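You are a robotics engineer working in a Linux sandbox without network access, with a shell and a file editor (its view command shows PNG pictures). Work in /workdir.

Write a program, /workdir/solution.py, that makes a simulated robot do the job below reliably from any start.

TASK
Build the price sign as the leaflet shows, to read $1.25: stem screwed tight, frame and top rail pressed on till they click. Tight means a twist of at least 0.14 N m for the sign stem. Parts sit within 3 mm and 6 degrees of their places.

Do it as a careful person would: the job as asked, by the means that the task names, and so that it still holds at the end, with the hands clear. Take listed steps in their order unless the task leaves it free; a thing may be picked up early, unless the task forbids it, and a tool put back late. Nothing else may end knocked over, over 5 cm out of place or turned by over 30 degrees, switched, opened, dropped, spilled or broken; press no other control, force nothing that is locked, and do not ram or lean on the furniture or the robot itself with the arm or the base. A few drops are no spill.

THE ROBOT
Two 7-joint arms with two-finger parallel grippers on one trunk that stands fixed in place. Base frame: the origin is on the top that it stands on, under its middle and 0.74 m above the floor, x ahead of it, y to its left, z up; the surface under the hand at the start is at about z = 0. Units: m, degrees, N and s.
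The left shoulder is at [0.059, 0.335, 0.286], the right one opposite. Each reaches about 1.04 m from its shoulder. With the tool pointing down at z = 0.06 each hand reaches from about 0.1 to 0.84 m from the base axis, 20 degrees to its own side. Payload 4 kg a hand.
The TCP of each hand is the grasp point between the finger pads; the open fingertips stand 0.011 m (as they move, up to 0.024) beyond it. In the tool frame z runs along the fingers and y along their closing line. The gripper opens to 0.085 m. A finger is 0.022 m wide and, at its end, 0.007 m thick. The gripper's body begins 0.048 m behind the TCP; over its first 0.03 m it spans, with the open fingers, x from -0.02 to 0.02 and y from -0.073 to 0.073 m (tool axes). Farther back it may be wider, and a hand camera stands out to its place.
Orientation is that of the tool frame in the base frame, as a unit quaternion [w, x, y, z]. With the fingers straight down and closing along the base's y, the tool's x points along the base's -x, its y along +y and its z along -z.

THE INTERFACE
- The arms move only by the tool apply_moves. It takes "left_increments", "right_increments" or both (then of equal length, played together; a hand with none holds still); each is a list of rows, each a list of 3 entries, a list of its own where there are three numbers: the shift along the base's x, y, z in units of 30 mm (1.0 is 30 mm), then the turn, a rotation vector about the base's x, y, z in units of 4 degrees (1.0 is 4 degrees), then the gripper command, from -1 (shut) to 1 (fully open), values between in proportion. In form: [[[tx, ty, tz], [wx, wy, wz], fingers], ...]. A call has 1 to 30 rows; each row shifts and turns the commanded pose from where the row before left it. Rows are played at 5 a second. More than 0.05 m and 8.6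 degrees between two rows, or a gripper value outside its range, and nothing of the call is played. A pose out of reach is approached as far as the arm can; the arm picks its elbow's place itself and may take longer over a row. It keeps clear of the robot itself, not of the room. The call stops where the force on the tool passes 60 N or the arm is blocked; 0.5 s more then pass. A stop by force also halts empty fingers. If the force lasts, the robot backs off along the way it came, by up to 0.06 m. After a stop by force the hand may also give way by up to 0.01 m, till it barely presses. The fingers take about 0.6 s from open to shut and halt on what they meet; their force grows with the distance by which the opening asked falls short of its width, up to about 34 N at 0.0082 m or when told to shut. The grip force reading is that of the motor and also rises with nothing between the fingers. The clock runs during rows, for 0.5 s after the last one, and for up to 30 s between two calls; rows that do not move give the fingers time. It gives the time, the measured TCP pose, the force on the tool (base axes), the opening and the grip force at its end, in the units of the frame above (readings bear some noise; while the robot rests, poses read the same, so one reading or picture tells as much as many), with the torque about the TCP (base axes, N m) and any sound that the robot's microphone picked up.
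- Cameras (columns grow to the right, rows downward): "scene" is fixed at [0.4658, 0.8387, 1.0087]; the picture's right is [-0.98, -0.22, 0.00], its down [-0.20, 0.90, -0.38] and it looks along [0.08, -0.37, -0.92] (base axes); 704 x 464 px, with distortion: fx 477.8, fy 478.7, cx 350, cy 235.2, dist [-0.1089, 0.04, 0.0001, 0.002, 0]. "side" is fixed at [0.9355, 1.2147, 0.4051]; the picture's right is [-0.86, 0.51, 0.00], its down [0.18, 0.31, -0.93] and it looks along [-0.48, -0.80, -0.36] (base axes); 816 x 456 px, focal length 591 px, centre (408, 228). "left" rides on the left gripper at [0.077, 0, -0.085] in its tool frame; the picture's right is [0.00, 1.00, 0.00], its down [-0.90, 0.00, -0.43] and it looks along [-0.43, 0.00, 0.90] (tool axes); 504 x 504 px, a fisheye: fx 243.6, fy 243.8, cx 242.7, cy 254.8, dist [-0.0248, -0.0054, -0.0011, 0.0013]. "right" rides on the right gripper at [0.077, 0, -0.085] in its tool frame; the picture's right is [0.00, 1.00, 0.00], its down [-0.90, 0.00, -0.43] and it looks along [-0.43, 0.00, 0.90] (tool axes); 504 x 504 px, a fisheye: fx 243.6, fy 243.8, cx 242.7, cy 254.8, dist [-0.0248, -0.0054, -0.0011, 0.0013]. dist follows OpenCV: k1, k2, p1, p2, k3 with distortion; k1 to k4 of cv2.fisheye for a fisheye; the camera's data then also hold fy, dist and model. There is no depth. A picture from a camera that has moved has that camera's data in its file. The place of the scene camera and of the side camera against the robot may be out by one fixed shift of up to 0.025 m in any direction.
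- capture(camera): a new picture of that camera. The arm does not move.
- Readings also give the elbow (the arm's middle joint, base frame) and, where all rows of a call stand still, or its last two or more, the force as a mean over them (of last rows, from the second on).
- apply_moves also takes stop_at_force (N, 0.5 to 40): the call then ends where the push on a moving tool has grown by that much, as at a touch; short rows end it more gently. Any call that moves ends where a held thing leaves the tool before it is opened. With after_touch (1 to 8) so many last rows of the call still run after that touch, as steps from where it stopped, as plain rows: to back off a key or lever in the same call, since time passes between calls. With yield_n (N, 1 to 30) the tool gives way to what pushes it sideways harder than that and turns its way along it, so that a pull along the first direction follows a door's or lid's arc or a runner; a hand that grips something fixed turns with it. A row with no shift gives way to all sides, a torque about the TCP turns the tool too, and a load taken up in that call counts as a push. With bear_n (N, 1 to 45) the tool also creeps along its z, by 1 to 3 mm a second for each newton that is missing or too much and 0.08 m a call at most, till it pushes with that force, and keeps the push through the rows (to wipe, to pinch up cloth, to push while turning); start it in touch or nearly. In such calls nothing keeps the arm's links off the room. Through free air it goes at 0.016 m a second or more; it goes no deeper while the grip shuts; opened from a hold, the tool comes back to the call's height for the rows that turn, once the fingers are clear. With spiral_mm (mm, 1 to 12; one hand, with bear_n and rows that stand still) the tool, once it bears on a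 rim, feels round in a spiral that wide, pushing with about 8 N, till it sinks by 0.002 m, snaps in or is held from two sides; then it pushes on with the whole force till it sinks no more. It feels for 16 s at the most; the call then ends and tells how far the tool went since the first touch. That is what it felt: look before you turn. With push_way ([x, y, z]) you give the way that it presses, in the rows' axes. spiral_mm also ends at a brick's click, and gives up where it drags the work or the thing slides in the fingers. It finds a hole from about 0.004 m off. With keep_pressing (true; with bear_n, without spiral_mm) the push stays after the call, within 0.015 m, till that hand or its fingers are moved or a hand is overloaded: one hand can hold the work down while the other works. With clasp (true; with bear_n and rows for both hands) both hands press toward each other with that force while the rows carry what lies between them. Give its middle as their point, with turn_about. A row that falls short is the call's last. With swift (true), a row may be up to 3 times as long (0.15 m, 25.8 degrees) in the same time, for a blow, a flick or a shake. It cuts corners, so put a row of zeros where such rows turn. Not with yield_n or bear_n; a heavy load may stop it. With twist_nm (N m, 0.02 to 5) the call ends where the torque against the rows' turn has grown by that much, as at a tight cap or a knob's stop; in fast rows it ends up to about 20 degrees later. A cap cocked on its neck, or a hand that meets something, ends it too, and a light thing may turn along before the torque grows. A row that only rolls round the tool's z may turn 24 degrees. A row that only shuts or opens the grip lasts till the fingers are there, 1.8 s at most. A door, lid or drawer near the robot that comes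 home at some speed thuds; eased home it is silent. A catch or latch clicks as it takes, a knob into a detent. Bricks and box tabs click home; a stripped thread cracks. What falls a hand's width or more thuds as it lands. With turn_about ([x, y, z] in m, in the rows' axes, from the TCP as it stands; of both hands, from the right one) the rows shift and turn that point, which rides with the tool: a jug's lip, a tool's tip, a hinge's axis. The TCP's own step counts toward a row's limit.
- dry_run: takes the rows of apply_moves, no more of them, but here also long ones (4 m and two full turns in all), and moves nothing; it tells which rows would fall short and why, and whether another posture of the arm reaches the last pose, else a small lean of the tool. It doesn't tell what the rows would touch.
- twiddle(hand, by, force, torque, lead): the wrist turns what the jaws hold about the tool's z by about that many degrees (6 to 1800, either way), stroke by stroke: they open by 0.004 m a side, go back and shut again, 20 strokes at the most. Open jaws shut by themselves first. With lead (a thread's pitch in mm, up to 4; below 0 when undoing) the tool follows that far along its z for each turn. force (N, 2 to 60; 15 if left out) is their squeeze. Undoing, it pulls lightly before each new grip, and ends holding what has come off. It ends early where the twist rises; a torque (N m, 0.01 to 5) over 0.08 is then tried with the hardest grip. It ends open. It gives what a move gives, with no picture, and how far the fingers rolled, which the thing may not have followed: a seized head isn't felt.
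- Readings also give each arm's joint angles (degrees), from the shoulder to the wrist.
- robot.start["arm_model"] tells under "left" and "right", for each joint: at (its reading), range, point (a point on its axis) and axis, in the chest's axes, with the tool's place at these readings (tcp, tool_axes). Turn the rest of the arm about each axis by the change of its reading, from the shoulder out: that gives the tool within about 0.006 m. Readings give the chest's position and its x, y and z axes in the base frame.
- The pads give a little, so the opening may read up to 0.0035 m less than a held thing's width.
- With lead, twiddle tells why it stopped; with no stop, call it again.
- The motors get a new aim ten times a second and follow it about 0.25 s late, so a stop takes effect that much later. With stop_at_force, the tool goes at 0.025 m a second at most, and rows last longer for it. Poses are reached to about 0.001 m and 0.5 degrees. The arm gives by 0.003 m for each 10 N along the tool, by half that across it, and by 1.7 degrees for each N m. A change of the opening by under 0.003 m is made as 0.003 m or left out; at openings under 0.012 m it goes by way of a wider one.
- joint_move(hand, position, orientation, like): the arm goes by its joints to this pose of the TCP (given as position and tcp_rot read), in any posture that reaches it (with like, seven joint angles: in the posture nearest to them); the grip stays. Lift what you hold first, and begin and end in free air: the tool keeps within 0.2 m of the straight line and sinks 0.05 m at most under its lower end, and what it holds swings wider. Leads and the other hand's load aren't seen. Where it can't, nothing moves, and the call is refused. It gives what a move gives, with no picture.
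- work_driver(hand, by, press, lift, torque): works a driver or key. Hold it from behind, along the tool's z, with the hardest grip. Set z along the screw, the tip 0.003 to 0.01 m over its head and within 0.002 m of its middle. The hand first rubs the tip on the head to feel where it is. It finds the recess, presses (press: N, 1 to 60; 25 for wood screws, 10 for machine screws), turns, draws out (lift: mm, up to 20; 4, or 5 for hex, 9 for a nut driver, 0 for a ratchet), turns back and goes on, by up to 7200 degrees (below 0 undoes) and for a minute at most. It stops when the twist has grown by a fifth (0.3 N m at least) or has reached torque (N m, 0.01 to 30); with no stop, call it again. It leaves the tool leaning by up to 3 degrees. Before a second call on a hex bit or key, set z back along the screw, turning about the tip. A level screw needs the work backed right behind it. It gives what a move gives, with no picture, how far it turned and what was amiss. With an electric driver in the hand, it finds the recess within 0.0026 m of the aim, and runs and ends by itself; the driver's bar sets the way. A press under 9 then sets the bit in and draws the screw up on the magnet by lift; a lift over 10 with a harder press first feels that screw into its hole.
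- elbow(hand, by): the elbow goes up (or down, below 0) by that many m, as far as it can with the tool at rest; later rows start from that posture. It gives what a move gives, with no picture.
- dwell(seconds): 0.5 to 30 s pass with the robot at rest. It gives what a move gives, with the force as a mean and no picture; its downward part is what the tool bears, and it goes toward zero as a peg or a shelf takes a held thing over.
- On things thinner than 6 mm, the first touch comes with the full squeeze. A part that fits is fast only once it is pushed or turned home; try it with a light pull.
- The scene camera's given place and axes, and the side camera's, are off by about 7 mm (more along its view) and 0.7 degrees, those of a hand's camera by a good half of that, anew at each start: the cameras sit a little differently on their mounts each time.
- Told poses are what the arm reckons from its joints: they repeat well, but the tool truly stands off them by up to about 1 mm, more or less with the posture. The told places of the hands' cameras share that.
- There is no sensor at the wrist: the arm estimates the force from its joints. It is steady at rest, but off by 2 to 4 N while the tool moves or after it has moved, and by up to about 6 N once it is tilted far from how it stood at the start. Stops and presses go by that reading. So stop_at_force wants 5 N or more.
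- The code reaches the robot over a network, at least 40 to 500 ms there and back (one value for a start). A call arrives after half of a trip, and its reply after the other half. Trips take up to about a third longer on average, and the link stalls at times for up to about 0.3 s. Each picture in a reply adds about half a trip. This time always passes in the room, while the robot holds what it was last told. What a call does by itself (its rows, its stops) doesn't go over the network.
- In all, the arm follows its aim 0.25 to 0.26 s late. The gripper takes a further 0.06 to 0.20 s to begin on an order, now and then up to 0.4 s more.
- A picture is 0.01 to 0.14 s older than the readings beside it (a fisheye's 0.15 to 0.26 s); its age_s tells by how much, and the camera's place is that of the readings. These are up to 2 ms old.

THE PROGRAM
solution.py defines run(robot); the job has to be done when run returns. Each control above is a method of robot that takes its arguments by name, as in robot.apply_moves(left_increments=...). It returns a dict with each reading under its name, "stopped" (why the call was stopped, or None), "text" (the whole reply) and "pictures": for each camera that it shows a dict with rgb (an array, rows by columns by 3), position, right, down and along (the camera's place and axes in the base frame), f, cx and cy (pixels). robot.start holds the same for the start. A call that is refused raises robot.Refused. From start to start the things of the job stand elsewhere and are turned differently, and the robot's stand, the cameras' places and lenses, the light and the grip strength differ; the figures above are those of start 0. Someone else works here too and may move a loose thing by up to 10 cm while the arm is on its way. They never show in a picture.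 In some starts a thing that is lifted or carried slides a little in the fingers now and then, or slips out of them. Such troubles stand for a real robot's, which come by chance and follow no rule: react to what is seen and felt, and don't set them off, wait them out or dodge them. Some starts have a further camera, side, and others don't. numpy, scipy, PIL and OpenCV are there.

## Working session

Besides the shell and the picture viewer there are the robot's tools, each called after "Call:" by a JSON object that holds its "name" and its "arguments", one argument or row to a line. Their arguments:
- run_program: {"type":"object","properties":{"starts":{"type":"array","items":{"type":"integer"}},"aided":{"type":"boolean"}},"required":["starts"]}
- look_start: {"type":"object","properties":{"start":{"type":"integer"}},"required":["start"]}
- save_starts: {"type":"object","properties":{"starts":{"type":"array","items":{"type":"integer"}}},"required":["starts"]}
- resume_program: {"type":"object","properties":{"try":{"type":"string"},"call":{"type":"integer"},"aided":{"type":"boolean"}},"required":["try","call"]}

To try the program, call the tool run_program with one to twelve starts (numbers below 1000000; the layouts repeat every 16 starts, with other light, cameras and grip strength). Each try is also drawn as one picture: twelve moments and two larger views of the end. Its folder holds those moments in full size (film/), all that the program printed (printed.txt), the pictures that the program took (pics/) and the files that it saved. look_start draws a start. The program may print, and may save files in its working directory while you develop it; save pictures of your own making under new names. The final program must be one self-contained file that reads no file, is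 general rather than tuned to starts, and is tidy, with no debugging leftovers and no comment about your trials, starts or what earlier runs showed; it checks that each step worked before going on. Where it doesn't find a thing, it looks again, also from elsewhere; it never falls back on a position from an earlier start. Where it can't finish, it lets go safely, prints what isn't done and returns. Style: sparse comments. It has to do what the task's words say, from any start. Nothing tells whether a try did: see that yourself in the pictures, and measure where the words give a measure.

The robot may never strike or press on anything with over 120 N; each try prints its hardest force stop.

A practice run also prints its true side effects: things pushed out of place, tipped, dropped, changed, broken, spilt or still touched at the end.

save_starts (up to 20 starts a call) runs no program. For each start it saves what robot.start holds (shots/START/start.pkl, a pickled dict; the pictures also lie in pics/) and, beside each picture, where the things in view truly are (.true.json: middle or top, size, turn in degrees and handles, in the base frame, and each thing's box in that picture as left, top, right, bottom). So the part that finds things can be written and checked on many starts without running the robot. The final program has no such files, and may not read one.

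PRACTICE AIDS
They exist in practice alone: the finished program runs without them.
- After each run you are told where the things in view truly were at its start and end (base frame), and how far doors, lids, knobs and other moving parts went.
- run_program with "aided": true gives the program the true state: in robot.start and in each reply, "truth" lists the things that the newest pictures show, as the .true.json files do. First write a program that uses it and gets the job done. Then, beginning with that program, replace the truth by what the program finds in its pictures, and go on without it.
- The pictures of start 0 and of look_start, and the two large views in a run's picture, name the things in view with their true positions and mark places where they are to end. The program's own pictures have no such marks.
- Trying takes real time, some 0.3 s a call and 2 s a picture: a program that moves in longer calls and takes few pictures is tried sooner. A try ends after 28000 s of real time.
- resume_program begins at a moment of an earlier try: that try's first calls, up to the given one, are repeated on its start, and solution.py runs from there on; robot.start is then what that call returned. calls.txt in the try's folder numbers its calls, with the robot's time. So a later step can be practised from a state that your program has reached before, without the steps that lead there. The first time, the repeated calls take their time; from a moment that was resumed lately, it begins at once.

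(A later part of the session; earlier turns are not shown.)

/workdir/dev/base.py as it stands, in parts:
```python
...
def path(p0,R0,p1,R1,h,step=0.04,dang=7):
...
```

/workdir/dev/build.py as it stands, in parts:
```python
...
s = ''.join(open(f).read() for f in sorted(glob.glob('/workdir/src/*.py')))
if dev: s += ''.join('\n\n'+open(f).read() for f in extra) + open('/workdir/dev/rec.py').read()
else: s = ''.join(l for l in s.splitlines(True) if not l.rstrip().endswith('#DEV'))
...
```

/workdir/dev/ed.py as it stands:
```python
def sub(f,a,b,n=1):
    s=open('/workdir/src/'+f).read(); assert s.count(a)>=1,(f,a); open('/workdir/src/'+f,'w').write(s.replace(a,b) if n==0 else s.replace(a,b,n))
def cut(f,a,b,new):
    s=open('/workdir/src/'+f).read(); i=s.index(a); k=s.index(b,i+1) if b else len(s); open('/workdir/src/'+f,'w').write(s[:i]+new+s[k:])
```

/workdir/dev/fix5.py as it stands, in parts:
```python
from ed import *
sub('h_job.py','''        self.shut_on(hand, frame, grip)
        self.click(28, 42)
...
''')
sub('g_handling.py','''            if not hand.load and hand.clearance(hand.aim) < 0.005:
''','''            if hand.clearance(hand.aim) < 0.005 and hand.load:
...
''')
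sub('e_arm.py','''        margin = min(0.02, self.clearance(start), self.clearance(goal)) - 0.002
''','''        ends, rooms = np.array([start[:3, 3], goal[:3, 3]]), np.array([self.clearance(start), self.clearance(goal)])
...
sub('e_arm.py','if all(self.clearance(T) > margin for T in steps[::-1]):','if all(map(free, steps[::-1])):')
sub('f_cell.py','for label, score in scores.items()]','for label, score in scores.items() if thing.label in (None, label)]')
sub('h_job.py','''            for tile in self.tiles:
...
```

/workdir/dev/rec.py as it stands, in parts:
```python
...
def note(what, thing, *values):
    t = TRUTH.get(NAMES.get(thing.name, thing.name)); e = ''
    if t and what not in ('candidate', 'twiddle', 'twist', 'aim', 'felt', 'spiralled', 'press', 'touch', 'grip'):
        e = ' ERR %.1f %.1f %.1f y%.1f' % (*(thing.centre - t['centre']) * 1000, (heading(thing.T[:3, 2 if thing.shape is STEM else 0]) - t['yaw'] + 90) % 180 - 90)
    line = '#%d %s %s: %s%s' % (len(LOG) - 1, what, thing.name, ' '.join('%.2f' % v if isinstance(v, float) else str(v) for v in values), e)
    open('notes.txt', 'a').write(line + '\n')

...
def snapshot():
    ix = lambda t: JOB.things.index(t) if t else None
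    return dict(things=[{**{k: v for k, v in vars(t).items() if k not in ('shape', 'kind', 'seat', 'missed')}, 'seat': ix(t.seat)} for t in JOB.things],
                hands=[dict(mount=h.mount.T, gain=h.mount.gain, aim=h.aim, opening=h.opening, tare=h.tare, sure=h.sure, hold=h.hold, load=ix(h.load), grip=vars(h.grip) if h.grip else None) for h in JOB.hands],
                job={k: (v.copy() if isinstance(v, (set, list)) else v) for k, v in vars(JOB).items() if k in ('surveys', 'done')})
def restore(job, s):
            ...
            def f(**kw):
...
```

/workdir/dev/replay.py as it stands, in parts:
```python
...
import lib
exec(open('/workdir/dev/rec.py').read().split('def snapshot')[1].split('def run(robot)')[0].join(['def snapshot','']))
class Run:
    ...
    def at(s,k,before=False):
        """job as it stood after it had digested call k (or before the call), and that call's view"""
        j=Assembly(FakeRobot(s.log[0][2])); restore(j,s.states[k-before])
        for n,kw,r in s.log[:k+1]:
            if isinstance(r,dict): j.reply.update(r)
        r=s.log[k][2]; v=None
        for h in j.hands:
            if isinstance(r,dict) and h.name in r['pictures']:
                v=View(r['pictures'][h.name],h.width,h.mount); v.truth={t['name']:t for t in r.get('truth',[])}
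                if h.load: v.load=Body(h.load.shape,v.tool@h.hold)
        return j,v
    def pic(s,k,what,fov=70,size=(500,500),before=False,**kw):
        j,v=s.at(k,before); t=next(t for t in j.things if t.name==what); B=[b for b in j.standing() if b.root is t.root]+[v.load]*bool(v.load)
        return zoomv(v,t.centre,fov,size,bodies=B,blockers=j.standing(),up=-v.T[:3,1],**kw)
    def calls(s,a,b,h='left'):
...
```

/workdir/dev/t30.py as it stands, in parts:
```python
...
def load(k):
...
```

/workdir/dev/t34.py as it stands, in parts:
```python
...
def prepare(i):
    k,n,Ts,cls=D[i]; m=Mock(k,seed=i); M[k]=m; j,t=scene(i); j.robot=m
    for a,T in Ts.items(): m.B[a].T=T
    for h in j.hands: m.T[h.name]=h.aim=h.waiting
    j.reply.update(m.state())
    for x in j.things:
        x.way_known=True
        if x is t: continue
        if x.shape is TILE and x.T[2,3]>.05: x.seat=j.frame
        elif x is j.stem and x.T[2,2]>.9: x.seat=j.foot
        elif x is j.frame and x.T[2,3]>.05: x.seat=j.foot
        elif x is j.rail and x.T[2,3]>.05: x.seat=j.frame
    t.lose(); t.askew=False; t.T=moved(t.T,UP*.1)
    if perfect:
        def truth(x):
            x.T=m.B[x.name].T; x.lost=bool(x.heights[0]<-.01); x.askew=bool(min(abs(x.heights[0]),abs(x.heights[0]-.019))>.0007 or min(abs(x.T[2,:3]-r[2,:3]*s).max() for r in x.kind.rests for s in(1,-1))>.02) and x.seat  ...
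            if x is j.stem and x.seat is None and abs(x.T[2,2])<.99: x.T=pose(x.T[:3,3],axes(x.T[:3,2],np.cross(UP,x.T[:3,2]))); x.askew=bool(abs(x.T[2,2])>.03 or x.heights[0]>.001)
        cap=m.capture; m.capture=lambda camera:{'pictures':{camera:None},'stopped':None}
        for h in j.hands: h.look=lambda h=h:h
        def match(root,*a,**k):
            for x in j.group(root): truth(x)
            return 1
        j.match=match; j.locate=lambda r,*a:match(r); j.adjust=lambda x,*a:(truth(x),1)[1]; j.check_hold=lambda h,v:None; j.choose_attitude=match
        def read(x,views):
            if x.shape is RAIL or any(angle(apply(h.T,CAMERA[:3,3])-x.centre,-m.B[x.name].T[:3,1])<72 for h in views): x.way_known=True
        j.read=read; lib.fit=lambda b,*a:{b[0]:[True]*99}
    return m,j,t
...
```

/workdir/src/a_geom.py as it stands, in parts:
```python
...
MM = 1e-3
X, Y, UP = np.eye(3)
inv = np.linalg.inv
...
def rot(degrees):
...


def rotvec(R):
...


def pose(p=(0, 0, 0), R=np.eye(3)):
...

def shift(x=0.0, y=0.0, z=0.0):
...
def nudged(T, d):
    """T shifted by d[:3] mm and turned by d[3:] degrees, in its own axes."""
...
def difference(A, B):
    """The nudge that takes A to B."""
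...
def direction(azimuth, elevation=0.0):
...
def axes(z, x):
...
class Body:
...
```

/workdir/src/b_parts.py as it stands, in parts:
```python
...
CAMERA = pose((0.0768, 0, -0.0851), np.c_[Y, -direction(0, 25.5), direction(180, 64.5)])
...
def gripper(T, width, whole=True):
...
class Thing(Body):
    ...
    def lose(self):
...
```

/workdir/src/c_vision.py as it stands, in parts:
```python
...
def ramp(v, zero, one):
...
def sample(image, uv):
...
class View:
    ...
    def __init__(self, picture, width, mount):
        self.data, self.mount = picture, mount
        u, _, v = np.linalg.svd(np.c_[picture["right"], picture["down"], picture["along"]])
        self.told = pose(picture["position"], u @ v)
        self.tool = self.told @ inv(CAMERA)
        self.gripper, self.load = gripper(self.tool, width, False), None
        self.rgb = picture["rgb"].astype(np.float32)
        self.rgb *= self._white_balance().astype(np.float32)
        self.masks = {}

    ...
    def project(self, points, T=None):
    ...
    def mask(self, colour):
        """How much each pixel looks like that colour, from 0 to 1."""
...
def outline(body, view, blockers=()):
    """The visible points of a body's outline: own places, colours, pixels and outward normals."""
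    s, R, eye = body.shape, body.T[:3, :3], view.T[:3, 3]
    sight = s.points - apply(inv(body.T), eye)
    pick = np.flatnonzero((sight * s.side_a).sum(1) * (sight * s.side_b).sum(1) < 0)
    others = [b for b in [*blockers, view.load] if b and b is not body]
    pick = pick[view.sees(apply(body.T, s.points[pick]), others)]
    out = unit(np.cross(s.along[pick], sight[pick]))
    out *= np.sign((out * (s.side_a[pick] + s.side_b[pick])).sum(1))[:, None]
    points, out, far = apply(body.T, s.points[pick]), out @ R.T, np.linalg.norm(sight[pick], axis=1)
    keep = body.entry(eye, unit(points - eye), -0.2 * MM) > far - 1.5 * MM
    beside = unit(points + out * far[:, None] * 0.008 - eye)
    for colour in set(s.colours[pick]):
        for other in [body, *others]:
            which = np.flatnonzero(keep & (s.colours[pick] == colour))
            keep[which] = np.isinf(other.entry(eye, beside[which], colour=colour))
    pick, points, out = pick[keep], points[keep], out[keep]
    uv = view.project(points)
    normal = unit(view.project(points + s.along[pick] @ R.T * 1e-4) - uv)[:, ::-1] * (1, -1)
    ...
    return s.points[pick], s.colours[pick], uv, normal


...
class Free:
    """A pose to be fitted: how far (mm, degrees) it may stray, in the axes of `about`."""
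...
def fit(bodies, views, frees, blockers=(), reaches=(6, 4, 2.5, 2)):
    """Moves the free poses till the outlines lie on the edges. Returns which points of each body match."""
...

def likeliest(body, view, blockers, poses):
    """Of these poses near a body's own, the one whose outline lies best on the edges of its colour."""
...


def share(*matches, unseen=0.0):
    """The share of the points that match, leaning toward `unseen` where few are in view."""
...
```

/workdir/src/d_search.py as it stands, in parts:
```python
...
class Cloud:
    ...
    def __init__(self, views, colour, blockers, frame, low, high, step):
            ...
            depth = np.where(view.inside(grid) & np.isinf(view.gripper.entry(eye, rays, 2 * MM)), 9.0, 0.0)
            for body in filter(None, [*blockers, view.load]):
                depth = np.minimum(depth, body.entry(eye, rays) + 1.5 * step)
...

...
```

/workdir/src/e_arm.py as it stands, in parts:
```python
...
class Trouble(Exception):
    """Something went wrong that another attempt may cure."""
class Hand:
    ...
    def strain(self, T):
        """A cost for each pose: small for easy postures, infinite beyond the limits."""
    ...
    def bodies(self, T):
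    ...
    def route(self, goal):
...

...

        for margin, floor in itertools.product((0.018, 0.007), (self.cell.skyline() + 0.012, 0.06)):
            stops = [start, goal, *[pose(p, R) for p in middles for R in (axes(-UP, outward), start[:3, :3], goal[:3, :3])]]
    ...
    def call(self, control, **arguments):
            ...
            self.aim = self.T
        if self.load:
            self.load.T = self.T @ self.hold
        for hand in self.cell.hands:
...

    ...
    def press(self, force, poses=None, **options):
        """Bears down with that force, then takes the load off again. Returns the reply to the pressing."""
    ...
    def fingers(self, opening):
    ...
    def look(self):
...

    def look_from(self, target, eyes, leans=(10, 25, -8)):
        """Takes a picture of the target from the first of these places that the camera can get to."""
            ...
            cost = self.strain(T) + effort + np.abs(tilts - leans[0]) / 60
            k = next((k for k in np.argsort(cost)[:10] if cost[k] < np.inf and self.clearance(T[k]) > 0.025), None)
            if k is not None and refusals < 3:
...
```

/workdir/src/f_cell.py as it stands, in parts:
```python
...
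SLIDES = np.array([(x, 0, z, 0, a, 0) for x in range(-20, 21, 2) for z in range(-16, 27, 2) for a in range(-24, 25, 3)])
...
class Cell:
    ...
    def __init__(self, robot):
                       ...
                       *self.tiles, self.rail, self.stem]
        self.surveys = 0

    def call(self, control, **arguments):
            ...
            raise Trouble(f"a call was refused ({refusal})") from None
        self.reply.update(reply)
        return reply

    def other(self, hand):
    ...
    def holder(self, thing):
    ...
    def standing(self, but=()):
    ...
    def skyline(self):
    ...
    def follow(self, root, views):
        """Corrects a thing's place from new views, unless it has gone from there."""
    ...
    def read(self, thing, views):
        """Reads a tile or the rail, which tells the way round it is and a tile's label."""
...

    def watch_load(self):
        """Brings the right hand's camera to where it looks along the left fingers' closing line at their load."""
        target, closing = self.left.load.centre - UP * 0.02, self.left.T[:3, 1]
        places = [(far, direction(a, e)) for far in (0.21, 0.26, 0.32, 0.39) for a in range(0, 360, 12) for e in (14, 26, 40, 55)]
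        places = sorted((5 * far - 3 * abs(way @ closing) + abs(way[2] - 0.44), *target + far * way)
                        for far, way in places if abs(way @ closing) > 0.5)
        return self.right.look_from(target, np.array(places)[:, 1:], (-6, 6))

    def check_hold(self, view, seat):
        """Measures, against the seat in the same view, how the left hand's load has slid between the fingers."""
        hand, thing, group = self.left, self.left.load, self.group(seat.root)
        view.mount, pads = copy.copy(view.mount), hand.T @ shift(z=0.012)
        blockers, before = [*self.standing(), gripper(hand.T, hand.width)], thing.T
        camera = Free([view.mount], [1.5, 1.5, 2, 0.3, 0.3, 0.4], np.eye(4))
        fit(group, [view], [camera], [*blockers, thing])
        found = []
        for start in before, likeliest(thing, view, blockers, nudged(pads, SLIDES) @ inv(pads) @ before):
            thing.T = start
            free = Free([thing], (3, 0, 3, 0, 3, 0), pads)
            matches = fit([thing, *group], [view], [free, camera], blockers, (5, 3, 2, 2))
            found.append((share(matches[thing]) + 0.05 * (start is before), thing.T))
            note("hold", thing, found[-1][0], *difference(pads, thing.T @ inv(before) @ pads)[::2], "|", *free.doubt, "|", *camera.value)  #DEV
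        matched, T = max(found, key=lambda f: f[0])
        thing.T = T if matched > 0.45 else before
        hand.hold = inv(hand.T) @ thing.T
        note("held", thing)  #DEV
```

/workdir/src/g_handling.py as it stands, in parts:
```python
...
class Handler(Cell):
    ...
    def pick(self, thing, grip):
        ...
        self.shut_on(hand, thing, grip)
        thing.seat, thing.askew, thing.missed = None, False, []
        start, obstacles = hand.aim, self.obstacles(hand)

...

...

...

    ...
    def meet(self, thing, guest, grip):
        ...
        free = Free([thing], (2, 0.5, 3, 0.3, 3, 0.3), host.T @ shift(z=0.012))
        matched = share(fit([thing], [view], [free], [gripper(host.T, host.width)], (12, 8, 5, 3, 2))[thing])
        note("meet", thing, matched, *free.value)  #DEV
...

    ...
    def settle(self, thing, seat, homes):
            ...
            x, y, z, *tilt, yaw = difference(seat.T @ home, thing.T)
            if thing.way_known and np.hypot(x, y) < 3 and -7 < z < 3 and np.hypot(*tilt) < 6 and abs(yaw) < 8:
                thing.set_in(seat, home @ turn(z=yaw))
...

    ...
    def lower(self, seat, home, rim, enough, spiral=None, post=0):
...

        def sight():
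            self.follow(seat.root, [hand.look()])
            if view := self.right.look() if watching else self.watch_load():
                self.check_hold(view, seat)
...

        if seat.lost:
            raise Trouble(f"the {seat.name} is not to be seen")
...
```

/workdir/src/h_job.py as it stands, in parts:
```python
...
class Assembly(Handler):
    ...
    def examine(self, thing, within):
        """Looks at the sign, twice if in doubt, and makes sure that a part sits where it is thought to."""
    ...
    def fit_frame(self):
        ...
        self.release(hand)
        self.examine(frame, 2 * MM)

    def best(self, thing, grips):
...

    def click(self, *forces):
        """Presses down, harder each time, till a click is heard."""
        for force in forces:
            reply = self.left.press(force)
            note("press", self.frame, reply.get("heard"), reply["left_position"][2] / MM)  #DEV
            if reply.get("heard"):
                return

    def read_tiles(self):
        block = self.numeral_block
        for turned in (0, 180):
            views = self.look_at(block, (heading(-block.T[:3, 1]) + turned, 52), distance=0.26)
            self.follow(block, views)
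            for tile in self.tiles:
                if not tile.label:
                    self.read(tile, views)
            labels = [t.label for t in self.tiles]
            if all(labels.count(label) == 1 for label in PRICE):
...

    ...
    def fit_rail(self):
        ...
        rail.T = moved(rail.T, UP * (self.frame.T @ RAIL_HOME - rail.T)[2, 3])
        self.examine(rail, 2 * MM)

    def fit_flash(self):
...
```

```bash
cd /workdir/dev; grep -n "\.load" ../src/c_vision.py ../src/d_search.py *.py | grep -v "pickle.load\|hand.load\|h.load" | cut -c1-140 | head -20; cat > /tmp/e.py <<'EOF'
import sys; sys.path.insert(0,'/workdir/dev')
from ed import *
sub('c_vision.py',"self.gripper, self.load = gripper(self.tool, width, False), None","self.gripper, self.hiders = gripper(self.tool, width, False), []")
sub('c_vision.py',"others = [b for b in [*blockers, view.load] if b and b is not body]","others = [b for b in [*blockers, *view.hiders] if b is not body]")
sub('d_search.py',"for body in filter(None, [*blockers, view.load]):","for body in [*blockers, *view.hiders]:")
cut('c_vision.py','def likeliest(','def share(','''def likeliest(body, views, blockers, poses):
    """Of these poses near a body's own, the one whose outline lies best on the edges of its colour."""
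    scores = np.zeros(len(poses))
    for view in views:
        points, _, _, normal = (a[::2] for a in outline(body, view, blockers))
        if len(points) > 8:
            uv = view.project((poses[:, :3, :3] @ points.T + poses[:, :3, 3:]).transpose(0, 2, 1))
            drop, contrast = (sample(image, uv - 2 * normal) - sample(image, uv + 2 * normal)
                              for image in (view.mask(body.shape.colour), view.rgb))
            contrast = np.linalg.norm(contrast, axis=2)
            scores += (drop + 0.5 * contrast / (contrast + 20)).mean(1)
    return poses[scores.argmax()]


''')
cut('e_arm.py','''        if self.load:
            self.load.T = view.tool''','    def look_from','''        other = self.cell.other(self)
        view.hiders = [gripper(other.T, other.width), *self.bodies(self.T)[1:]]
        return view

''')
cut('e_arm.py','    def look_from','            k = next(','''    def look_from(self, target, eyes, leans=((0, 10, 0), (0, 25, 0), (0, -8, 0))):
        """Takes a picture of the target from the first of these places that the camera can get to."""
        refusals, rolls = 0, rot(np.arange(0, 360, 15)[:, None] * UP)
        attitudes = (rolls @ rot(leans)[:, None]).reshape(-1, 3, 3)
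        for eye in eyes:
            T = pose(eye, axes(target - eye, direction(17)) @ attitudes) @ shift(*-CAMERA[:3, 3])
            effort = np.linalg.norm(rotvec(self.aim[:3, :3].T @ T[:, :3, :3]), axis=1) / 400
            cost = self.strain(T) + effort + np.repeat(np.linalg.norm(np.subtract(leans, leans[0]), axis=1), len(rolls)) / 60
''')
cut('f_cell.py','    def watch_load',None,'''    def watch_load(self):
        """Takes a picture of the left hand's load with the right hand, from as near the fingers' closing line as it can."""
        target, closing = self.left.load.centre - UP * 0.02, self.left.T[:3, 1]
        places = [(far, direction(a, e)) for far in (0.22, 0.29, 0.37) for a in range(-200, -60, 12) for e in (16, 30, 48)]
        places = sorted((5 * far - 4 * abs(way @ closing) + abs(way[2] - 0.44), *target + far * way)
                        for far, way in places if abs(way @ closing) > 0.25)
        return self.right.look_from(target, np.array(places)[:, 1:], ((0, -6, 0), (28, 0, 0), (-28, 0, 0)))

    def check_hold(self, own, side, seat):
        """Measures from both hands' views how the left hand's load has slid between the fingers."""
        hand, thing, group, blockers = self.left, self.left.load, self.group(seat.root), self.standing()
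        pads, before, views, cameras, found = hand.T @ shift(z=0.012), thing.T, [own], [], []
        own.hiders = []
        if side:
            side.mount = copy.copy(side.mount)
            views, cameras = [own, side], [Free([side.mount], [1.5, 1.5, 2, 0.3, 0.3, 0.4], np.eye(4))]
            fit(group, [side], cameras, [*blockers, thing])
        for thing.T in before, likeliest(thing, views, blockers, nudged(pads, SLIDES) @ inv(pads) @ before):
            lead, free = 0.05 * (thing.T is before), Free([thing], (3, 0.7, 3, 0.5, 3, 0.4), pads)
            matches = fit([thing, *group], views, [free, *cameras], blockers, (5, 3, 2, 2))[thing]
            found.append((np.mean([share(hits) for hits in np.split(matches, 1)]) + lead, difference(pads, thing.T @ inv(before) @ pads)))
            note("hold", thing, found[-1][0], *found[-1][1], "|", *free.doubt[::2], "|", *[v for c in cameras for v in c.value])  #DEV
        matched, slide = max(found, key=lambda f: f[0])
        slide *= (1, 0, 1, 0, 1, 0)
        thing.T = nudged(pads, slide * (matched > 0.5) * ramp(np.linalg.norm(slide), 1, 2.2)) @ inv(pads) @ before
        hand.hold = inv(hand.T) @ thing.T
        note("held", thing)  #DEV
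'''.replace("""            matches = fit([thing, *group], views, [free, *cameras], blockers, (5, 3, 2, 2))[thing]
            found.append((np.mean([share(hits) for hits in np.split(matches, 1)]) + lead, difference""","""            matched = share(fit([thing, *group], views, [free, *cameras], blockers, (5, 3, 2, 2))[thing])
            found.append((matched + lead, difference"""))
cut('g_handling.py','''            self.follow(seat.root, [hand.look()])
            if view :=''','''        if seat.lost:''','''            own = hand.look()
            self.follow(seat.root, [own])
            side = self.right.look() if watching else self.watch_load()
            self.check_hold(own, side, seat)
            return side

''')
sub('g_handling.py',"[free], [gripper(host.T, host.width)], (12, 8, 5, 3, 2))","[free], (), (12, 8, 5, 3, 2))")
s=open('/workdir/dev/replay.py').read()
s=s.replace("if h.load: v.load=Body(h.load.shape,v.tool@h.hold)","o=j.other(h); v.hiders=[gripper(o.T,o.width),*h.bodies(h.T)[1:]]").replace("+[v.load]*bool(v.load)","+[t]*bool(j.holder(t))").replace("        return zoomv","        if j.holder(t): v.hiders=v.hiders[:1]\n        return zoomv")
open('/workdir/dev/replay.py','w').write(s)
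s=open('/workdir/dev/t34.py').read()
s=s.replace("j.check_hold=lambda h,v:None","j.check_hold=lambda *a:None")
open('/workdir/dev/t34.py','w').write(s)
EOF
python /tmp/e.py; python build.py; export OMP_NUM_THREADS=1; (timeout 550 python mock.py 1 3 6,slide:stem:0.03,slide:frame:0.05,slide:tile_2:0.05,slide:rail:0.05,slide:flash:0.05 > /tmp/m0.txt 2>&1 &) ; timeout 550 python mock.py 5 6 7; sleep 35; cat /tmp/m0.txt; for k in 1 3 5 6 7 6,*flash:0.05; do echo ${k:0:3} $(grep -h " aim" /tmp/mock_$k.txt | sed 's/.* aim \([a-z]*\).*TRUE/\1/' | tr '\n' '|') $(grep -c "hold.*|.*| ." /tmp/mock_$k.txt); done
```

```text
../src/c_vision.py:34:        self.gripper, self.load = gripper(self.tool, width, False), None
../src/c_vision.py:118:    others = [b for b in [*blockers, view.load] if b and b is not body]
../src/d_search.py:43:            for body in filter(None, [*blockers, view.load]):
fix1.py:4:        free = Free([view.load], (2, 0.8, 3, 0.6, 3, 0.4), view.tool @ shift(z=0.012))
fix1.py:5:        matched = share(fit([view.load], [view], [free], self.standing(), (12, 8, 5, 3, 2))[view.load])
fix3.py:238:            elif self.right.load:
fix4.py:10:sub('e_arm.py','''        self.load = self.grip = self.hold = None
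fix4.py:11:''','''        self.load = self.grip = self.hold = None
fix4.py:43:sub('g_handling.py','hand, thing, toward = self.left, self.left.load, post * MM * X','hand, thing, entry, toward = self.left, sel
lib.py:41:        for t in json.load(open(f))['things']: T[t['name']]=t
replay.py:19:        j,v=s.at(k,before); t=next(t for t in j.things if t.name==what); B=[b for b in j.standing() if b.root is t.root]+[v.loa
t23.py:8:    if v.load: j.left.load.T=v.load.T; j.check_hold(j.left,v); print('   load',err(j.left.load,v))
t26.py:12:            cnt+=1; j,v=r.at(k,True); t=j.left.load; T0=v.tool@last; v.load.T=T0; tr=v.truth.get(NAMES.get(t.name))
t26.py:14:            e0=(v.load.centre-tr['centre'])*1000
t26.py:15:            f=Free([v.load],(2,.8,3,.6,3,.4),v.tool@shift(z=.012)); m=share(fit([v.load],[v],[f],j.standing(),(12,8,5,3,2))[v.load
t26.py:16:            e1=(v.load.centre-tr['centre'])*1000; R=T0[:3,:3]
t26.py:17:            print('%4d %-8s %.2f'%(k,t.name,m),'slide',difference(T0,v.load.T)[[0,1,2,4]].round(1),'doubt',f.doubt.round(1),'err0'
t27.py:4:    j,v=r.at(k,True); t=j.left.load
t27.py:5:    ims.append(zoomv(v,v.load.centre,85 if k<200 else 60,(700,500),bodies=[v.load],blockers=j.standing(),up=-v.T[:3,1]))
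1959 lines
== 5
  MOCK BUMP left rail 250
The sign is built.
   OK [] calls 284 pics 76 sim 645 cpu 92
== 6
  MOCK BUMP left rail 247
The sign is built.
   OK [] calls 281 pics 76 sim 645 cpu 115
== 7
  MOCK BUMP left rail 270
The sign is built.
   OK [] calls 304 pics 79 sim 693 cpu 121
== 1
  MOCK BUMP left rail 266
The sign is built.
   OK [] calls 300 pics 79 sim 691 cpu 110
== 3
  MOCK BUMP left rail 264
The sign is built.
   OK [] calls 298 pics 79 sim 677 cpu 123
== 6,slide:stem:0.03,slide:frame:0.05,slide:tile_2:0.05,slide:rail:0.05,slide:flash:0.05
  MOCK slid stem [3.7 7.6 2.7]
  MOCK slid frame [ 1.   4.1 -0.8]
  MOCK slid tile 2 [-0.8  8.5  2. ]
  MOCK slid rail [ 4.5  3.5 -5.4]
  MOCK BUMP left rail 262
  MOCK slid flash [-0.7  8.6  5.1]
The sign is built.
   OK [] calls 301 pics 84 sim 688 cpu 130
1 stem 0.08 -0.83|frame 0.10 -0.26|tile -0.95 -0.40|tile -0.19 -0.51|tile -0.08 -0.59|tile 0.88 -0.40|rail -0.17 -0.80|flash -0.14 -0.17| 32
3 stem -0.65 0.35|frame -0.08 0.10|tile -0.94 -0.07|tile -0.49 -0.38|tile 0.50 -0.82|tile 1.77 -0.71|rail -0.20 0.02|flash -0.36 -0.08| 32
5 stem -0.67 -0.17|frame -0.35 0.03|tile -0.81 0.32|tile 0.34 0.39|tile 0.54 0.14|tile 0.97 -0.48|rail 0.27 -0.28|flash 0.07 -0.26| 32
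6 stem 0.24 0.03|frame -0.15 0.04|tile -0.79 -0.14|tile -0.08 -0.39|tile 0.21 0.19|tile 1.60 0.73|rail 0.38 -0.48|flash 0.12 -0.39| 32
7 stem -0.51 -0.46|frame -0.19 -0.13|tile -0.79 0.02|tile 0.60 0.24|tile 0.48 0.33|tile 1.09 -0.20|rail 0.01 -0.72|flash -0.01 -0.08| 32
6,* stem 0.19 0.09|frame -0.18 0.22|tile -0.59 -0.20|tile 0.11 -0.67|tile -0.13 -0.13|tile 1.77 0.19|rail 0.26 0.40|flash 0.34 0.02| 40
```

```bash
cd /workdir/dev; cat > /tmp/e.py <<'EOF'
import sys; sys.path.insert(0,'/workdir/dev')
from ed import *
sub('f_cell.py',"        self.surveys = 0\n","        self.surveys, self.clicked = 0, False\n")
sub('f_cell.py',"        self.reply.update(reply)\n","        self.reply.update(reply)\n        self.clicked |= any(sound in str(reply.get(\"heard\")) for sound in (\"snap\", \"click\"))\n")
sub('g_handling.py',"        thing.seat, thing.askew, thing.missed = None, False, []\n","        thing.seat, thing.askew, thing.missed, self.clicked = None, False, [], False\n")
sub('g_handling.py',"            if thing.way_known and np.hypot(x, y) < 3 and","            if thing.way_known and not thing.missed and np.hypot(x, y) < 3 and")
sub('e_arm.py',"(self.cell.skyline() + 0.012, 0.06)","(self.cell.skyline() + (0.026 if self.load else 0.012), 0.06)")
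cut('h_job.py','    def click(','    def read_tiles','''    def click(self, *forces):
        """Presses down, harder each time, till a click is heard."""
        for force in forces:
            reply = self.left.press(force)
            note("press", self.frame, reply.get("heard"), reply["left_position"][2] / MM)  #DEV
            if self.clicked:
                return

    def confirm(self, thing, grip):
        """Makes sure that a pressed part has clicked and sits level; one that hasn't clicked is to be put on anew."""
        if not self.clicked:
            thing.missed.append(grip)
            thing.lose()
            raise Trouble(f"the {thing.name} did not click")
        self.examine(thing, 2 * MM)

''')
sub('h_job.py',"        self.examine(frame, 2 * MM)\n","        self.confirm(frame, grip)\n")
sub('h_job.py',"        self.examine(rail, 2 * MM)\n","        self.confirm(rail, grip)\n")
sub('h_job.py',"            reply = self.left.press(force)\n            note(\"press\", self.frame, reply.get(\"heard\"), reply[\"left_position\"][2] / MM)  #DEV","            self.left.press(force)\n            note(\"press\", self.frame, self.clicked, self.left.T[2, 3] / MM)  #DEV")
s=open('/workdir/dev/rec.py').read()
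s=s.replace("('surveys', 'done')","('surveys', 'clicked')").replace("'touch', 'grip')","'touch', 'grip', 'hold')")
open('/workdir/dev/rec.py','w').write(s)
EOF
python /tmp/e.py; python build.py; python - <<'EOF'
import pickle,glob,collections
c=collections.Counter()
for f in glob.glob('/workdir/runs/01[89]_*/log.pkl'):
    for n,kw,r in pickle.load(open(f,'rb')):
        if isinstance(r,dict) and r.get('heard'): c[(str(r['heard']),n,tuple(k for k in kw if 'incr' not in k))]+=1
print(c)
EOF
```

```text
1968 lines
Counter({('snap', 'apply_moves', ('bear_n', 'push_way')): 16, ('thud', 'apply_moves', ()): 2, ('snap', 'apply_moves', ()): 1, ('thud, thud', 'apply_moves', ()): 1})
```

Call:
{"name": "run_program", "arguments": {
  "starts": [1,2,6,7,4,9],
  "aided": true
}}

```text
start 1: the program ran to its end; ended at 745 s after 310 calls; force stops 0; side effects: none; picture: runs/020_start1/film.png
truly, at the start (base frame, m): sign foot middle [0.619, 0.431, 0.016], turned -151.0 degrees; sale flash middle [0.791, 0.645, 0.044], turned -145.0 degrees; dollar tile middle [0.399, 0.307, 0.038], turned -143.0 degrees; numeral one tile middle [0.498, 0.294, 0.038], turned -143.0 degrees; numeral two tile middle [0.441, 0.251, 0.038], turned -143.0 degrees; numeral five tile middle [0.415, 0.406, 0.038], turned -143.0 degrees; sign stem middle [0.696, 0.687, 0.012], turned 74.0 degrees; sign frame middle [0.802, 0.561, 0.059], turned -145.0 degrees; top rail middle [0.586, 0.705, 0.008], turned 25.0 degrees; numeral nine tile middle [0.357, 0.363, 0.038], turned -143.0 degrees; numeral seven tile middle [0.456, 0.35, 0.038], turned -143.0 degrees; orange t-shirt middle [0.089, 0.135, 0.035], its own corners (two of the hem, then the upper outer ends) [[0.007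, 0.193, 0.002], [0.052, 0.114, 0.001], [0.088, 0.036, 0.001], [0.12, 0.222, 0.001]], the middle of its top edge [0.185, 0.094, 0.01], 22% lying open; numeral block middle [0.428, 0.328, 0.01], turned -143.0 degrees
truly, at the end (base frame, m): sign foot middle [0.619, 0.43, 0.016], turned -151.0 degrees; sale flash middle [0.619, 0.43, 0.22], turned -135.0 degrees; dollar tile middle [0.667, 0.477, 0.136], turned -136.0 degrees; numeral one tile middle [0.635, 0.446, 0.136], turned -136.0 degrees; numeral two tile middle [0.603, 0.415, 0.136], turned -136.0 degrees; numeral five tile middle [0.57, 0.382, 0.136], turned -136.0 degrees; sign stem middle [0.619, 0.43, 0.056], turned 108.0 degrees; sign frame middle [0.619, 0.43, 0.129], turned -136.0 degrees; top rail middle [0.619, 0.43, 0.185], turned 44.0 degrees; numeral nine tile middle [0.356, 0.364, 0.038], turned -143.0 degrees; numeral seven tile middle [0.455, 0.351, 0.038], turned -143.0 degrees; orange t-shirt middle [0.089, 0.135, 0.035], its own corners (two of the hem, then the upper outer ends) [[0.007, 0.193, 0.002], [0.052, 0.114, 0.001], [0.088, 0.036, 0.001], [0.12, 0.222, 0.001]], the middle of its top edge [0.185, 0.094, 0.01], 22% lying open; numeral block middle [0.427, 0.329, 0.01], turned -143.0 degrees
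The sign is built.
REAL 1269 s, CPU 82 s, SIM 745 s

start 2: the program ran to its end; ended at 423 s after 154 calls; force stops 0; side effects: none; picture: runs/020_start2/film.png
truly, at the start (base frame, m): sign foot middle [0.449, 0.556, 0.016], turned 43.0 degrees; sale flash middle [0.754, 0.598, 0.044], turned -131.0 degrees; dollar tile middle [0.399, 0.304, 0.038], turned -137.0 degrees; numeral one tile middle [0.5, 0.303, 0.038], turned -137.0 degrees; numeral two tile middle [0.447, 0.254, 0.038], turned -137.0 degrees; numeral five tile middle [0.404, 0.405, 0.038], turned -137.0 degrees; sign stem middle [0.592, 0.644, 0.012], turned -117.0 degrees; sign frame middle [0.784, 0.518, 0.059], turned -131.0 degrees; top rail middle [0.58, 0.401, 0.008], turned -3.0 degrees; numeral seven tile middle [0.452, 0.354, 0.038], turned -137.0 degrees; numeral nine tile middle [0.351, 0.355, 0.038], turned -137.0 degrees; orange t-shirt middle [0.089, 0.135, 0.035], its own corners (two of the hem, then the upper outer ends) [[0.007, 0.193, 0.002], [0.052, 0.114, 0.001], [0.088, 0.036, 0.001], [0.12, 0.222, 0.001]], the middle of its top edge [0.185, 0.094, 0.01], 22% lying open; numeral block middle [0.426, 0.329, 0.01], turned -137.0 degrees; fitting block middle [0.754, 0.545, 0.01], turned -131.0 degrees
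truly, at the end (base frame, m): sign foot middle [0.449, 0.556, 0.016], turned 43.0 degrees; sale flash middle [0.754, 0.598, 0.044], turned -131.0 degrees; dollar tile middle [0.399, 0.304, 0.038], turned -137.0 degrees; numeral one tile middle [0.5, 0.303, 0.038], turned -137.0 degrees; numeral two tile middle [0.447, 0.254, 0.038], turned -137.0 degrees; numeral five tile middle [0.404, 0.405, 0.038], turned -137.0 degrees; sign stem middle [0.315, 0.517, 0.012], turned 30.0 degrees; sign frame middle [0.784, 0.518, 0.059], turned -131.0 degrees; top rail middle [0.58, 0.401, 0.008], turned -3.0 degrees; numeral nine tile middle [0.351, 0.355, 0.038], turned -137.0 degrees; numeral seven tile middle [0.452, 0.354, 0.038], turned -137.0 degrees; orange t-shirt middle [0.089, 0.135, 0.035], its own corners (two of the hem, then the upper outer ends) [[0.007, 0.193, 0.002], [0.052, 0.114, 0.001], [0.088, 0.036, 0.001], [0.12, 0.222, 0.001]], the middle of its top edge [0.185, 0.094, 0.01], 22% lying open; numeral block middle [0.426, 0.329, 0.01], turned -137.0 degrees
Trouble: the foot is not where it was seen
Trouble: the foot is not where it was seen
Trouble: the foot is not where it was seen
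Trouble: the stem slipped out of the fingers
Trouble: the stem can't be got at where it is
Trouble: the stem can't be got at where it is
Trouble: the stem is not where it was seen
Trouble: the stem is not where it was seen
Not done: screw the stem on; press the frame on; put tile $ in; put tile 1. in; put tile 2 in; put tile 5 in; press the rail on; put the flash in
REAL 744 s, CPU 82 s, SIM 423 s

start 6: the program ran to its end; ended at 1276 s after 496 calls; force stops 0; side effects: none; picture: runs/020_start6/film.png
truly, at the start (base frame, m): sign foot middle [0.612, 0.441, 0.016], turned -47.0 degrees; sale flash middle [0.772, 0.636, 0.044], turned -154.0 degrees; dollar tile middle [0.363, 0.379, 0.038], turned -135.0 degrees; numeral one tile middle [0.463, 0.381, 0.038], turned -135.0 degrees; numeral two tile middle [0.413, 0.33, 0.038], turned -135.0 degrees; numeral five tile middle [0.364, 0.479, 0.038], turned -135.0 degrees; sign stem middle [0.508, 0.582, 0.012], turned -5.0 degrees; sign frame middle [0.769, 0.551, 0.059], turned -154.0 degrees; top rail middle [0.622, 0.726, 0.008], turned -122.0 degrees; numeral seven tile middle [0.414, 0.43, 0.038], turned -135.0 degrees; numeral nine tile middle [0.313, 0.428, 0.038], turned -135.0 degrees; numeral block middle [0.388, 0.405, 0.01], turned -135.0 degrees; orange t-shirt middle [0.089, 0.135, 0.035], its own corners (two of the hem, then the upper outer ends) [[0.007, 0.193, 0.002], [0.052, 0.114, 0.001], [0.088, 0.036, 0.001], [0.12, 0.222, 0.001]], the middle of its top edge [0.185, 0.094, 0.01], 22% lying open; fitting block middle [0.751, 0.587, 0.01], turned -154.0 degrees
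truly, at the end (base frame, m): sign foot middle [0.614, 0.44, 0.016], turned -49.0 degrees; sale flash middle [0.614, 0.44, 0.22], turned -136.0 degrees; dollar tile middle [0.661, 0.487, 0.136], turned -135.0 degrees; numeral one tile middle [0.63, 0.456, 0.136], turned -135.0 degrees; numeral two tile middle [0.598, 0.424, 0.136], turned -135.0 degrees; numeral five tile middle [0.565, 0.392, 0.136], turned -135.0 degrees; sign stem middle [0.614, 0.44, 0.056], turned 119.0 degrees; sign frame middle [0.614, 0.44, 0.129], turned -135.0 degrees; top rail middle [0.614, 0.44, 0.185], turned -135.0 degrees; numeral seven tile middle [0.413, 0.431, 0.038], turned -135.0 degrees; numeral nine tile middle [0.312, 0.429, 0.038], turned -135.0 degrees; numeral block middle [0.387, 0.406, 0.01], turned -135.0 degrees; orange t-shirt middle [0.089, 0.135, 0.035], its own corners (two of the hem, then the upper outer ends) [[0.007, 0.193, 0.002], [0.052, 0.114, 0.001], [0.088, 0.036, 0.001], [0.12, 0.222, 0.001]], the middle of its top edge [0.185, 0.094, 0.01], 22% lying open
Trouble: the frame slipped out of the fingers
Trouble: the frame slipped out of the fingers
Trouble: the tile 1. slipped out of the fingers
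Trouble: the rail slipped out of the fingers
Trouble: the rail slipped out of the fingers
The sign is built.
REAL 2239 s, CPU 177 s, SIM 1276 s

start 7: the program ran to its end; ended at 914 s after 333 calls; force stops 0; side effects: none; picture: runs/020_start7/film.png
truly, at the start (base frame, m): sign foot middle [0.478, 0.561, 0.016], turned -74.0 degrees; sale flash middle [0.685, 0.57, 0.044], turned -123.0 degrees; dollar tile middle [0.394, 0.327, 0.038], turned -159.0 degrees; numeral one tile middle [0.486, 0.287, 0.038], turned -159.0 degrees; numeral two tile middle [0.419, 0.261, 0.038], turned -159.0 degrees; numeral five tile middle [0.436, 0.418, 0.038], turned -159.0 degrees; sign stem middle [0.627, 0.365, 0.012], turned 147.0 degrees; sign frame middle [0.727, 0.496, 0.059], turned -123.0 degrees; top rail middle [0.671, 0.729, 0.008], turned -165.0 degrees; numeral nine tile middle [0.369, 0.392, 0.038], turned -159.0 degrees; numeral seven tile middle [0.461, 0.352, 0.038], turned -159.0 degrees; numeral block middle [0.428, 0.34, 0.01], turned -159.0 degrees; fitting block middle [0.693, 0.517, 0.01], turned -123.0 degrees; orange t-shirt middle [0.089, 0.135, 0.035], its own corners (two of the hem, then the upper outer ends) [[0.007, 0.193, 0.002], [0.052, 0.114, 0.001], [0.088, 0.036, 0.001], [0.12, 0.222, 0.001]], the middle of its top edge [0.185, 0.094, 0.01], 22% lying open
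truly, at the end (base frame, m): sign foot middle [0.478, 0.561, 0.016], turned -74.0 degrees; sale flash middle [0.478, 0.561, 0.22], turned -135.0 degrees; dollar tile middle [0.525, 0.609, 0.136], turned -135.0 degrees; numeral one tile middle [0.494, 0.577, 0.136], turned -135.0 degrees; numeral two tile middle [0.462, 0.545, 0.136], turned -135.0 degrees; numeral five tile middle [0.431, 0.512, 0.136], turned -135.0 degrees; sign stem middle [0.478, 0.561, 0.056], turned 124.0 degrees; sign frame middle [0.478, 0.561, 0.129], turned -135.0 degrees; top rail middle [0.478, 0.561, 0.185], turned 45.0 degrees; numeral nine tile middle [0.369, 0.392, 0.038], turned -159.0 degrees; numeral seven tile middle [0.461, 0.352, 0.038], turned -159.0 degrees; orange t-shirt middle [0.089, 0.135, 0.035], its own corners (two of the hem, then the upper outer ends) [[0.007, 0.193, 0.002], [0.052, 0.114, 0.001], [0.088, 0.036, 0.001], [0.12, 0.222, 0.001]], the middle of its top edge [0.185, 0.094, 0.01], 22% lying open; numeral block middle [0.428, 0.34, 0.01], turned -159.0 degrees; fitting block middle [0.693, 0.517, 0.01], turned -123.0 degrees
Trouble: the stem is not where it was seen
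The sign is built.
REAL 1523 s, CPU 82 s, SIM 914 s

start 4: the program ran to its end; ended at 723 s after 292 calls; force stops 0; side effects: none; picture: runs/020_start4/film.png
truly, at the start (base frame, m): sign foot middle [0.494, 0.513, 0.016], turned -47.0 degrees; sale flash middle [0.785, 0.638, 0.044], turned -139.0 degrees; dollar tile middle [0.445, 0.284, 0.038], turned -143.0 degrees; numeral one tile middle [0.544, 0.271, 0.038], turned -143.0 degrees; numeral two tile middle [0.487, 0.228, 0.038], turned -143.0 degrees; numeral five tile middle [0.46, 0.383, 0.038], turned -143.0 degrees; sign stem middle [0.664, 0.458, 0.012], turned -80.0 degrees; sign frame middle [0.804, 0.555, 0.059], turned -139.0 degrees; top rail middle [0.636, 0.678, 0.008], turned -92.0 degrees; numeral nine tile middle [0.403, 0.34, 0.038], turned -143.0 degrees; numeral seven tile middle [0.502, 0.327, 0.038], turned -143.0 degrees; numeral block middle [0.473, 0.305, 0.01], turned -143.0 degrees; orange t-shirt middle [0.089, 0.135, 0.035], its own corners (two of the hem, then the upper outer ends) [[0.007, 0.193, 0.002], [0.052, 0.114, 0.001], [0.088, 0.036, 0.001], [0.12, 0.222, 0.001]], the middle of its top edge [0.185, 0.094, 0.01], 22% lying open; leaflet middle [0.708, 0.224, 0.133], turned -133.0 degrees; fitting block middle [0.777, 0.585, 0.01], turned -139.0 degrees
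truly, at the end (base frame, m): sign foot middle [0.494, 0.512, 0.016], turned -48.0 degrees; sale flash middle [0.493, 0.512, 0.22], turned -135.0 degrees; dollar tile middle [0.541, 0.56, 0.136], turned -135.0 degrees; numeral one tile middle [0.51, 0.529, 0.136], turned -135.0 degrees; numeral two tile middle [0.478, 0.497, 0.136], turned -135.0 degrees; numeral five tile middle [0.446, 0.464, 0.136], turned -135.0 degrees; sign stem middle [0.494, 0.512, 0.056], turned 121.0 degrees; sign frame middle [0.494, 0.512, 0.129], turned -135.0 degrees; top rail middle [0.494, 0.512, 0.185], turned 45.0 degrees; numeral nine tile middle [0.403, 0.34, 0.038], turned -143.0 degrees; orange t-shirt middle [0.089, 0.135, 0.035], its own corners (two of the hem, then the upper outer ends) [[0.007, 0.193, 0.002], [0.052, 0.114, 0.001], [0.088, 0.036, 0.001], [0.12, 0.222, 0.001]], the middle of its top edge [0.185, 0.094, 0.01], 22% lying open; numeral seven tile middle [0.502, 0.327, 0.038], turned -143.0 degrees; numeral block middle [0.473, 0.305, 0.01], turned -143.0 degrees
The sign is built.
REAL 1234 s, CPU 73 s, SIM 723 s

start 9: the program ran to its end; ended at 750 s after 291 calls; force stops 0; side effects: none; picture: runs/020_start9/film.png
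truly, at the start (base frame, m): sign foot middle [0.505, 0.572, 0.016], turned -149.0 degrees; sale flash middle [0.791, 0.641, 0.044], turned -128.0 degrees; dollar tile middle [0.395, 0.344, 0.038], turned -143.0 degrees; numeral one tile middle [0.495, 0.33, 0.038], turned -143.0 degrees; numeral two tile middle [0.437, 0.287, 0.038], turned -143.0 degrees; numeral five tile middle [0.411, 0.443, 0.038], turned -143.0 degrees; sign stem middle [0.594, 0.48, 0.012], turned -13.0 degrees; sign frame middle [0.825, 0.563, 0.059], turned -128.0 degrees; top rail middle [0.659, 0.693, 0.008], turned -166.0 degrees; numeral nine tile middle [0.353, 0.4, 0.038], turned -143.0 degrees; numeral seven tile middle [0.453, 0.387, 0.038], turned -143.0 degrees; numeral block middle [0.424, 0.365, 0.01], turned -143.0 degrees; orange t-shirt middle [0.089, 0.135, 0.035], its own corners (two of the hem, then the upper outer ends) [[0.007, 0.193, 0.002], [0.052, 0.114, 0.001], [0.088, 0.036, 0.001], [0.12, 0.222, 0.001]], the middle of its top edge [0.185, 0.094, 0.01], 22% lying open; fitting block middle [0.794, 0.588, 0.01], turned -128.0 degrees
truly, at the end (base frame, m): sign foot middle [0.505, 0.572, 0.016], turned -150.0 degrees; sale flash middle [0.505, 0.572, 0.22], turned -135.0 degrees; dollar tile middle [0.553, 0.62, 0.136], turned -135.0 degrees; numeral one tile middle [0.521, 0.588, 0.136], turned -135.0 degrees; numeral two tile middle [0.489, 0.557, 0.136], turned -135.0 degrees; numeral five tile middle [0.457, 0.524, 0.136], turned -135.0 degrees; sign stem middle [0.505, 0.572, 0.056], turned 137.0 degrees; sign frame middle [0.505, 0.572, 0.129], turned -135.0 degrees; top rail middle [0.505, 0.572, 0.185], turned 45.0 degrees; numeral nine tile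 middle [0.355, 0.399, 0.038], turned -144.0 degrees; numeral seven tile middle [0.454, 0.385, 0.038], turned -144.0 degrees; numeral block middle [0.425, 0.364, 0.01], turned -144.0 degrees; orange t-shirt middle [0.089, 0.135, 0.035], its own corners (two of the hem, then the upper outer ends) [[0.007, 0.193, 0.002], [0.052, 0.114, 0.001], [0.088, 0.036, 0.001], [0.12, 0.222, 0.001]], the middle of its top edge [0.185, 0.094, 0.01], 22% lying open
The sign is built.
REAL 1298 s, CPU 73 s, SIM 750 s
```

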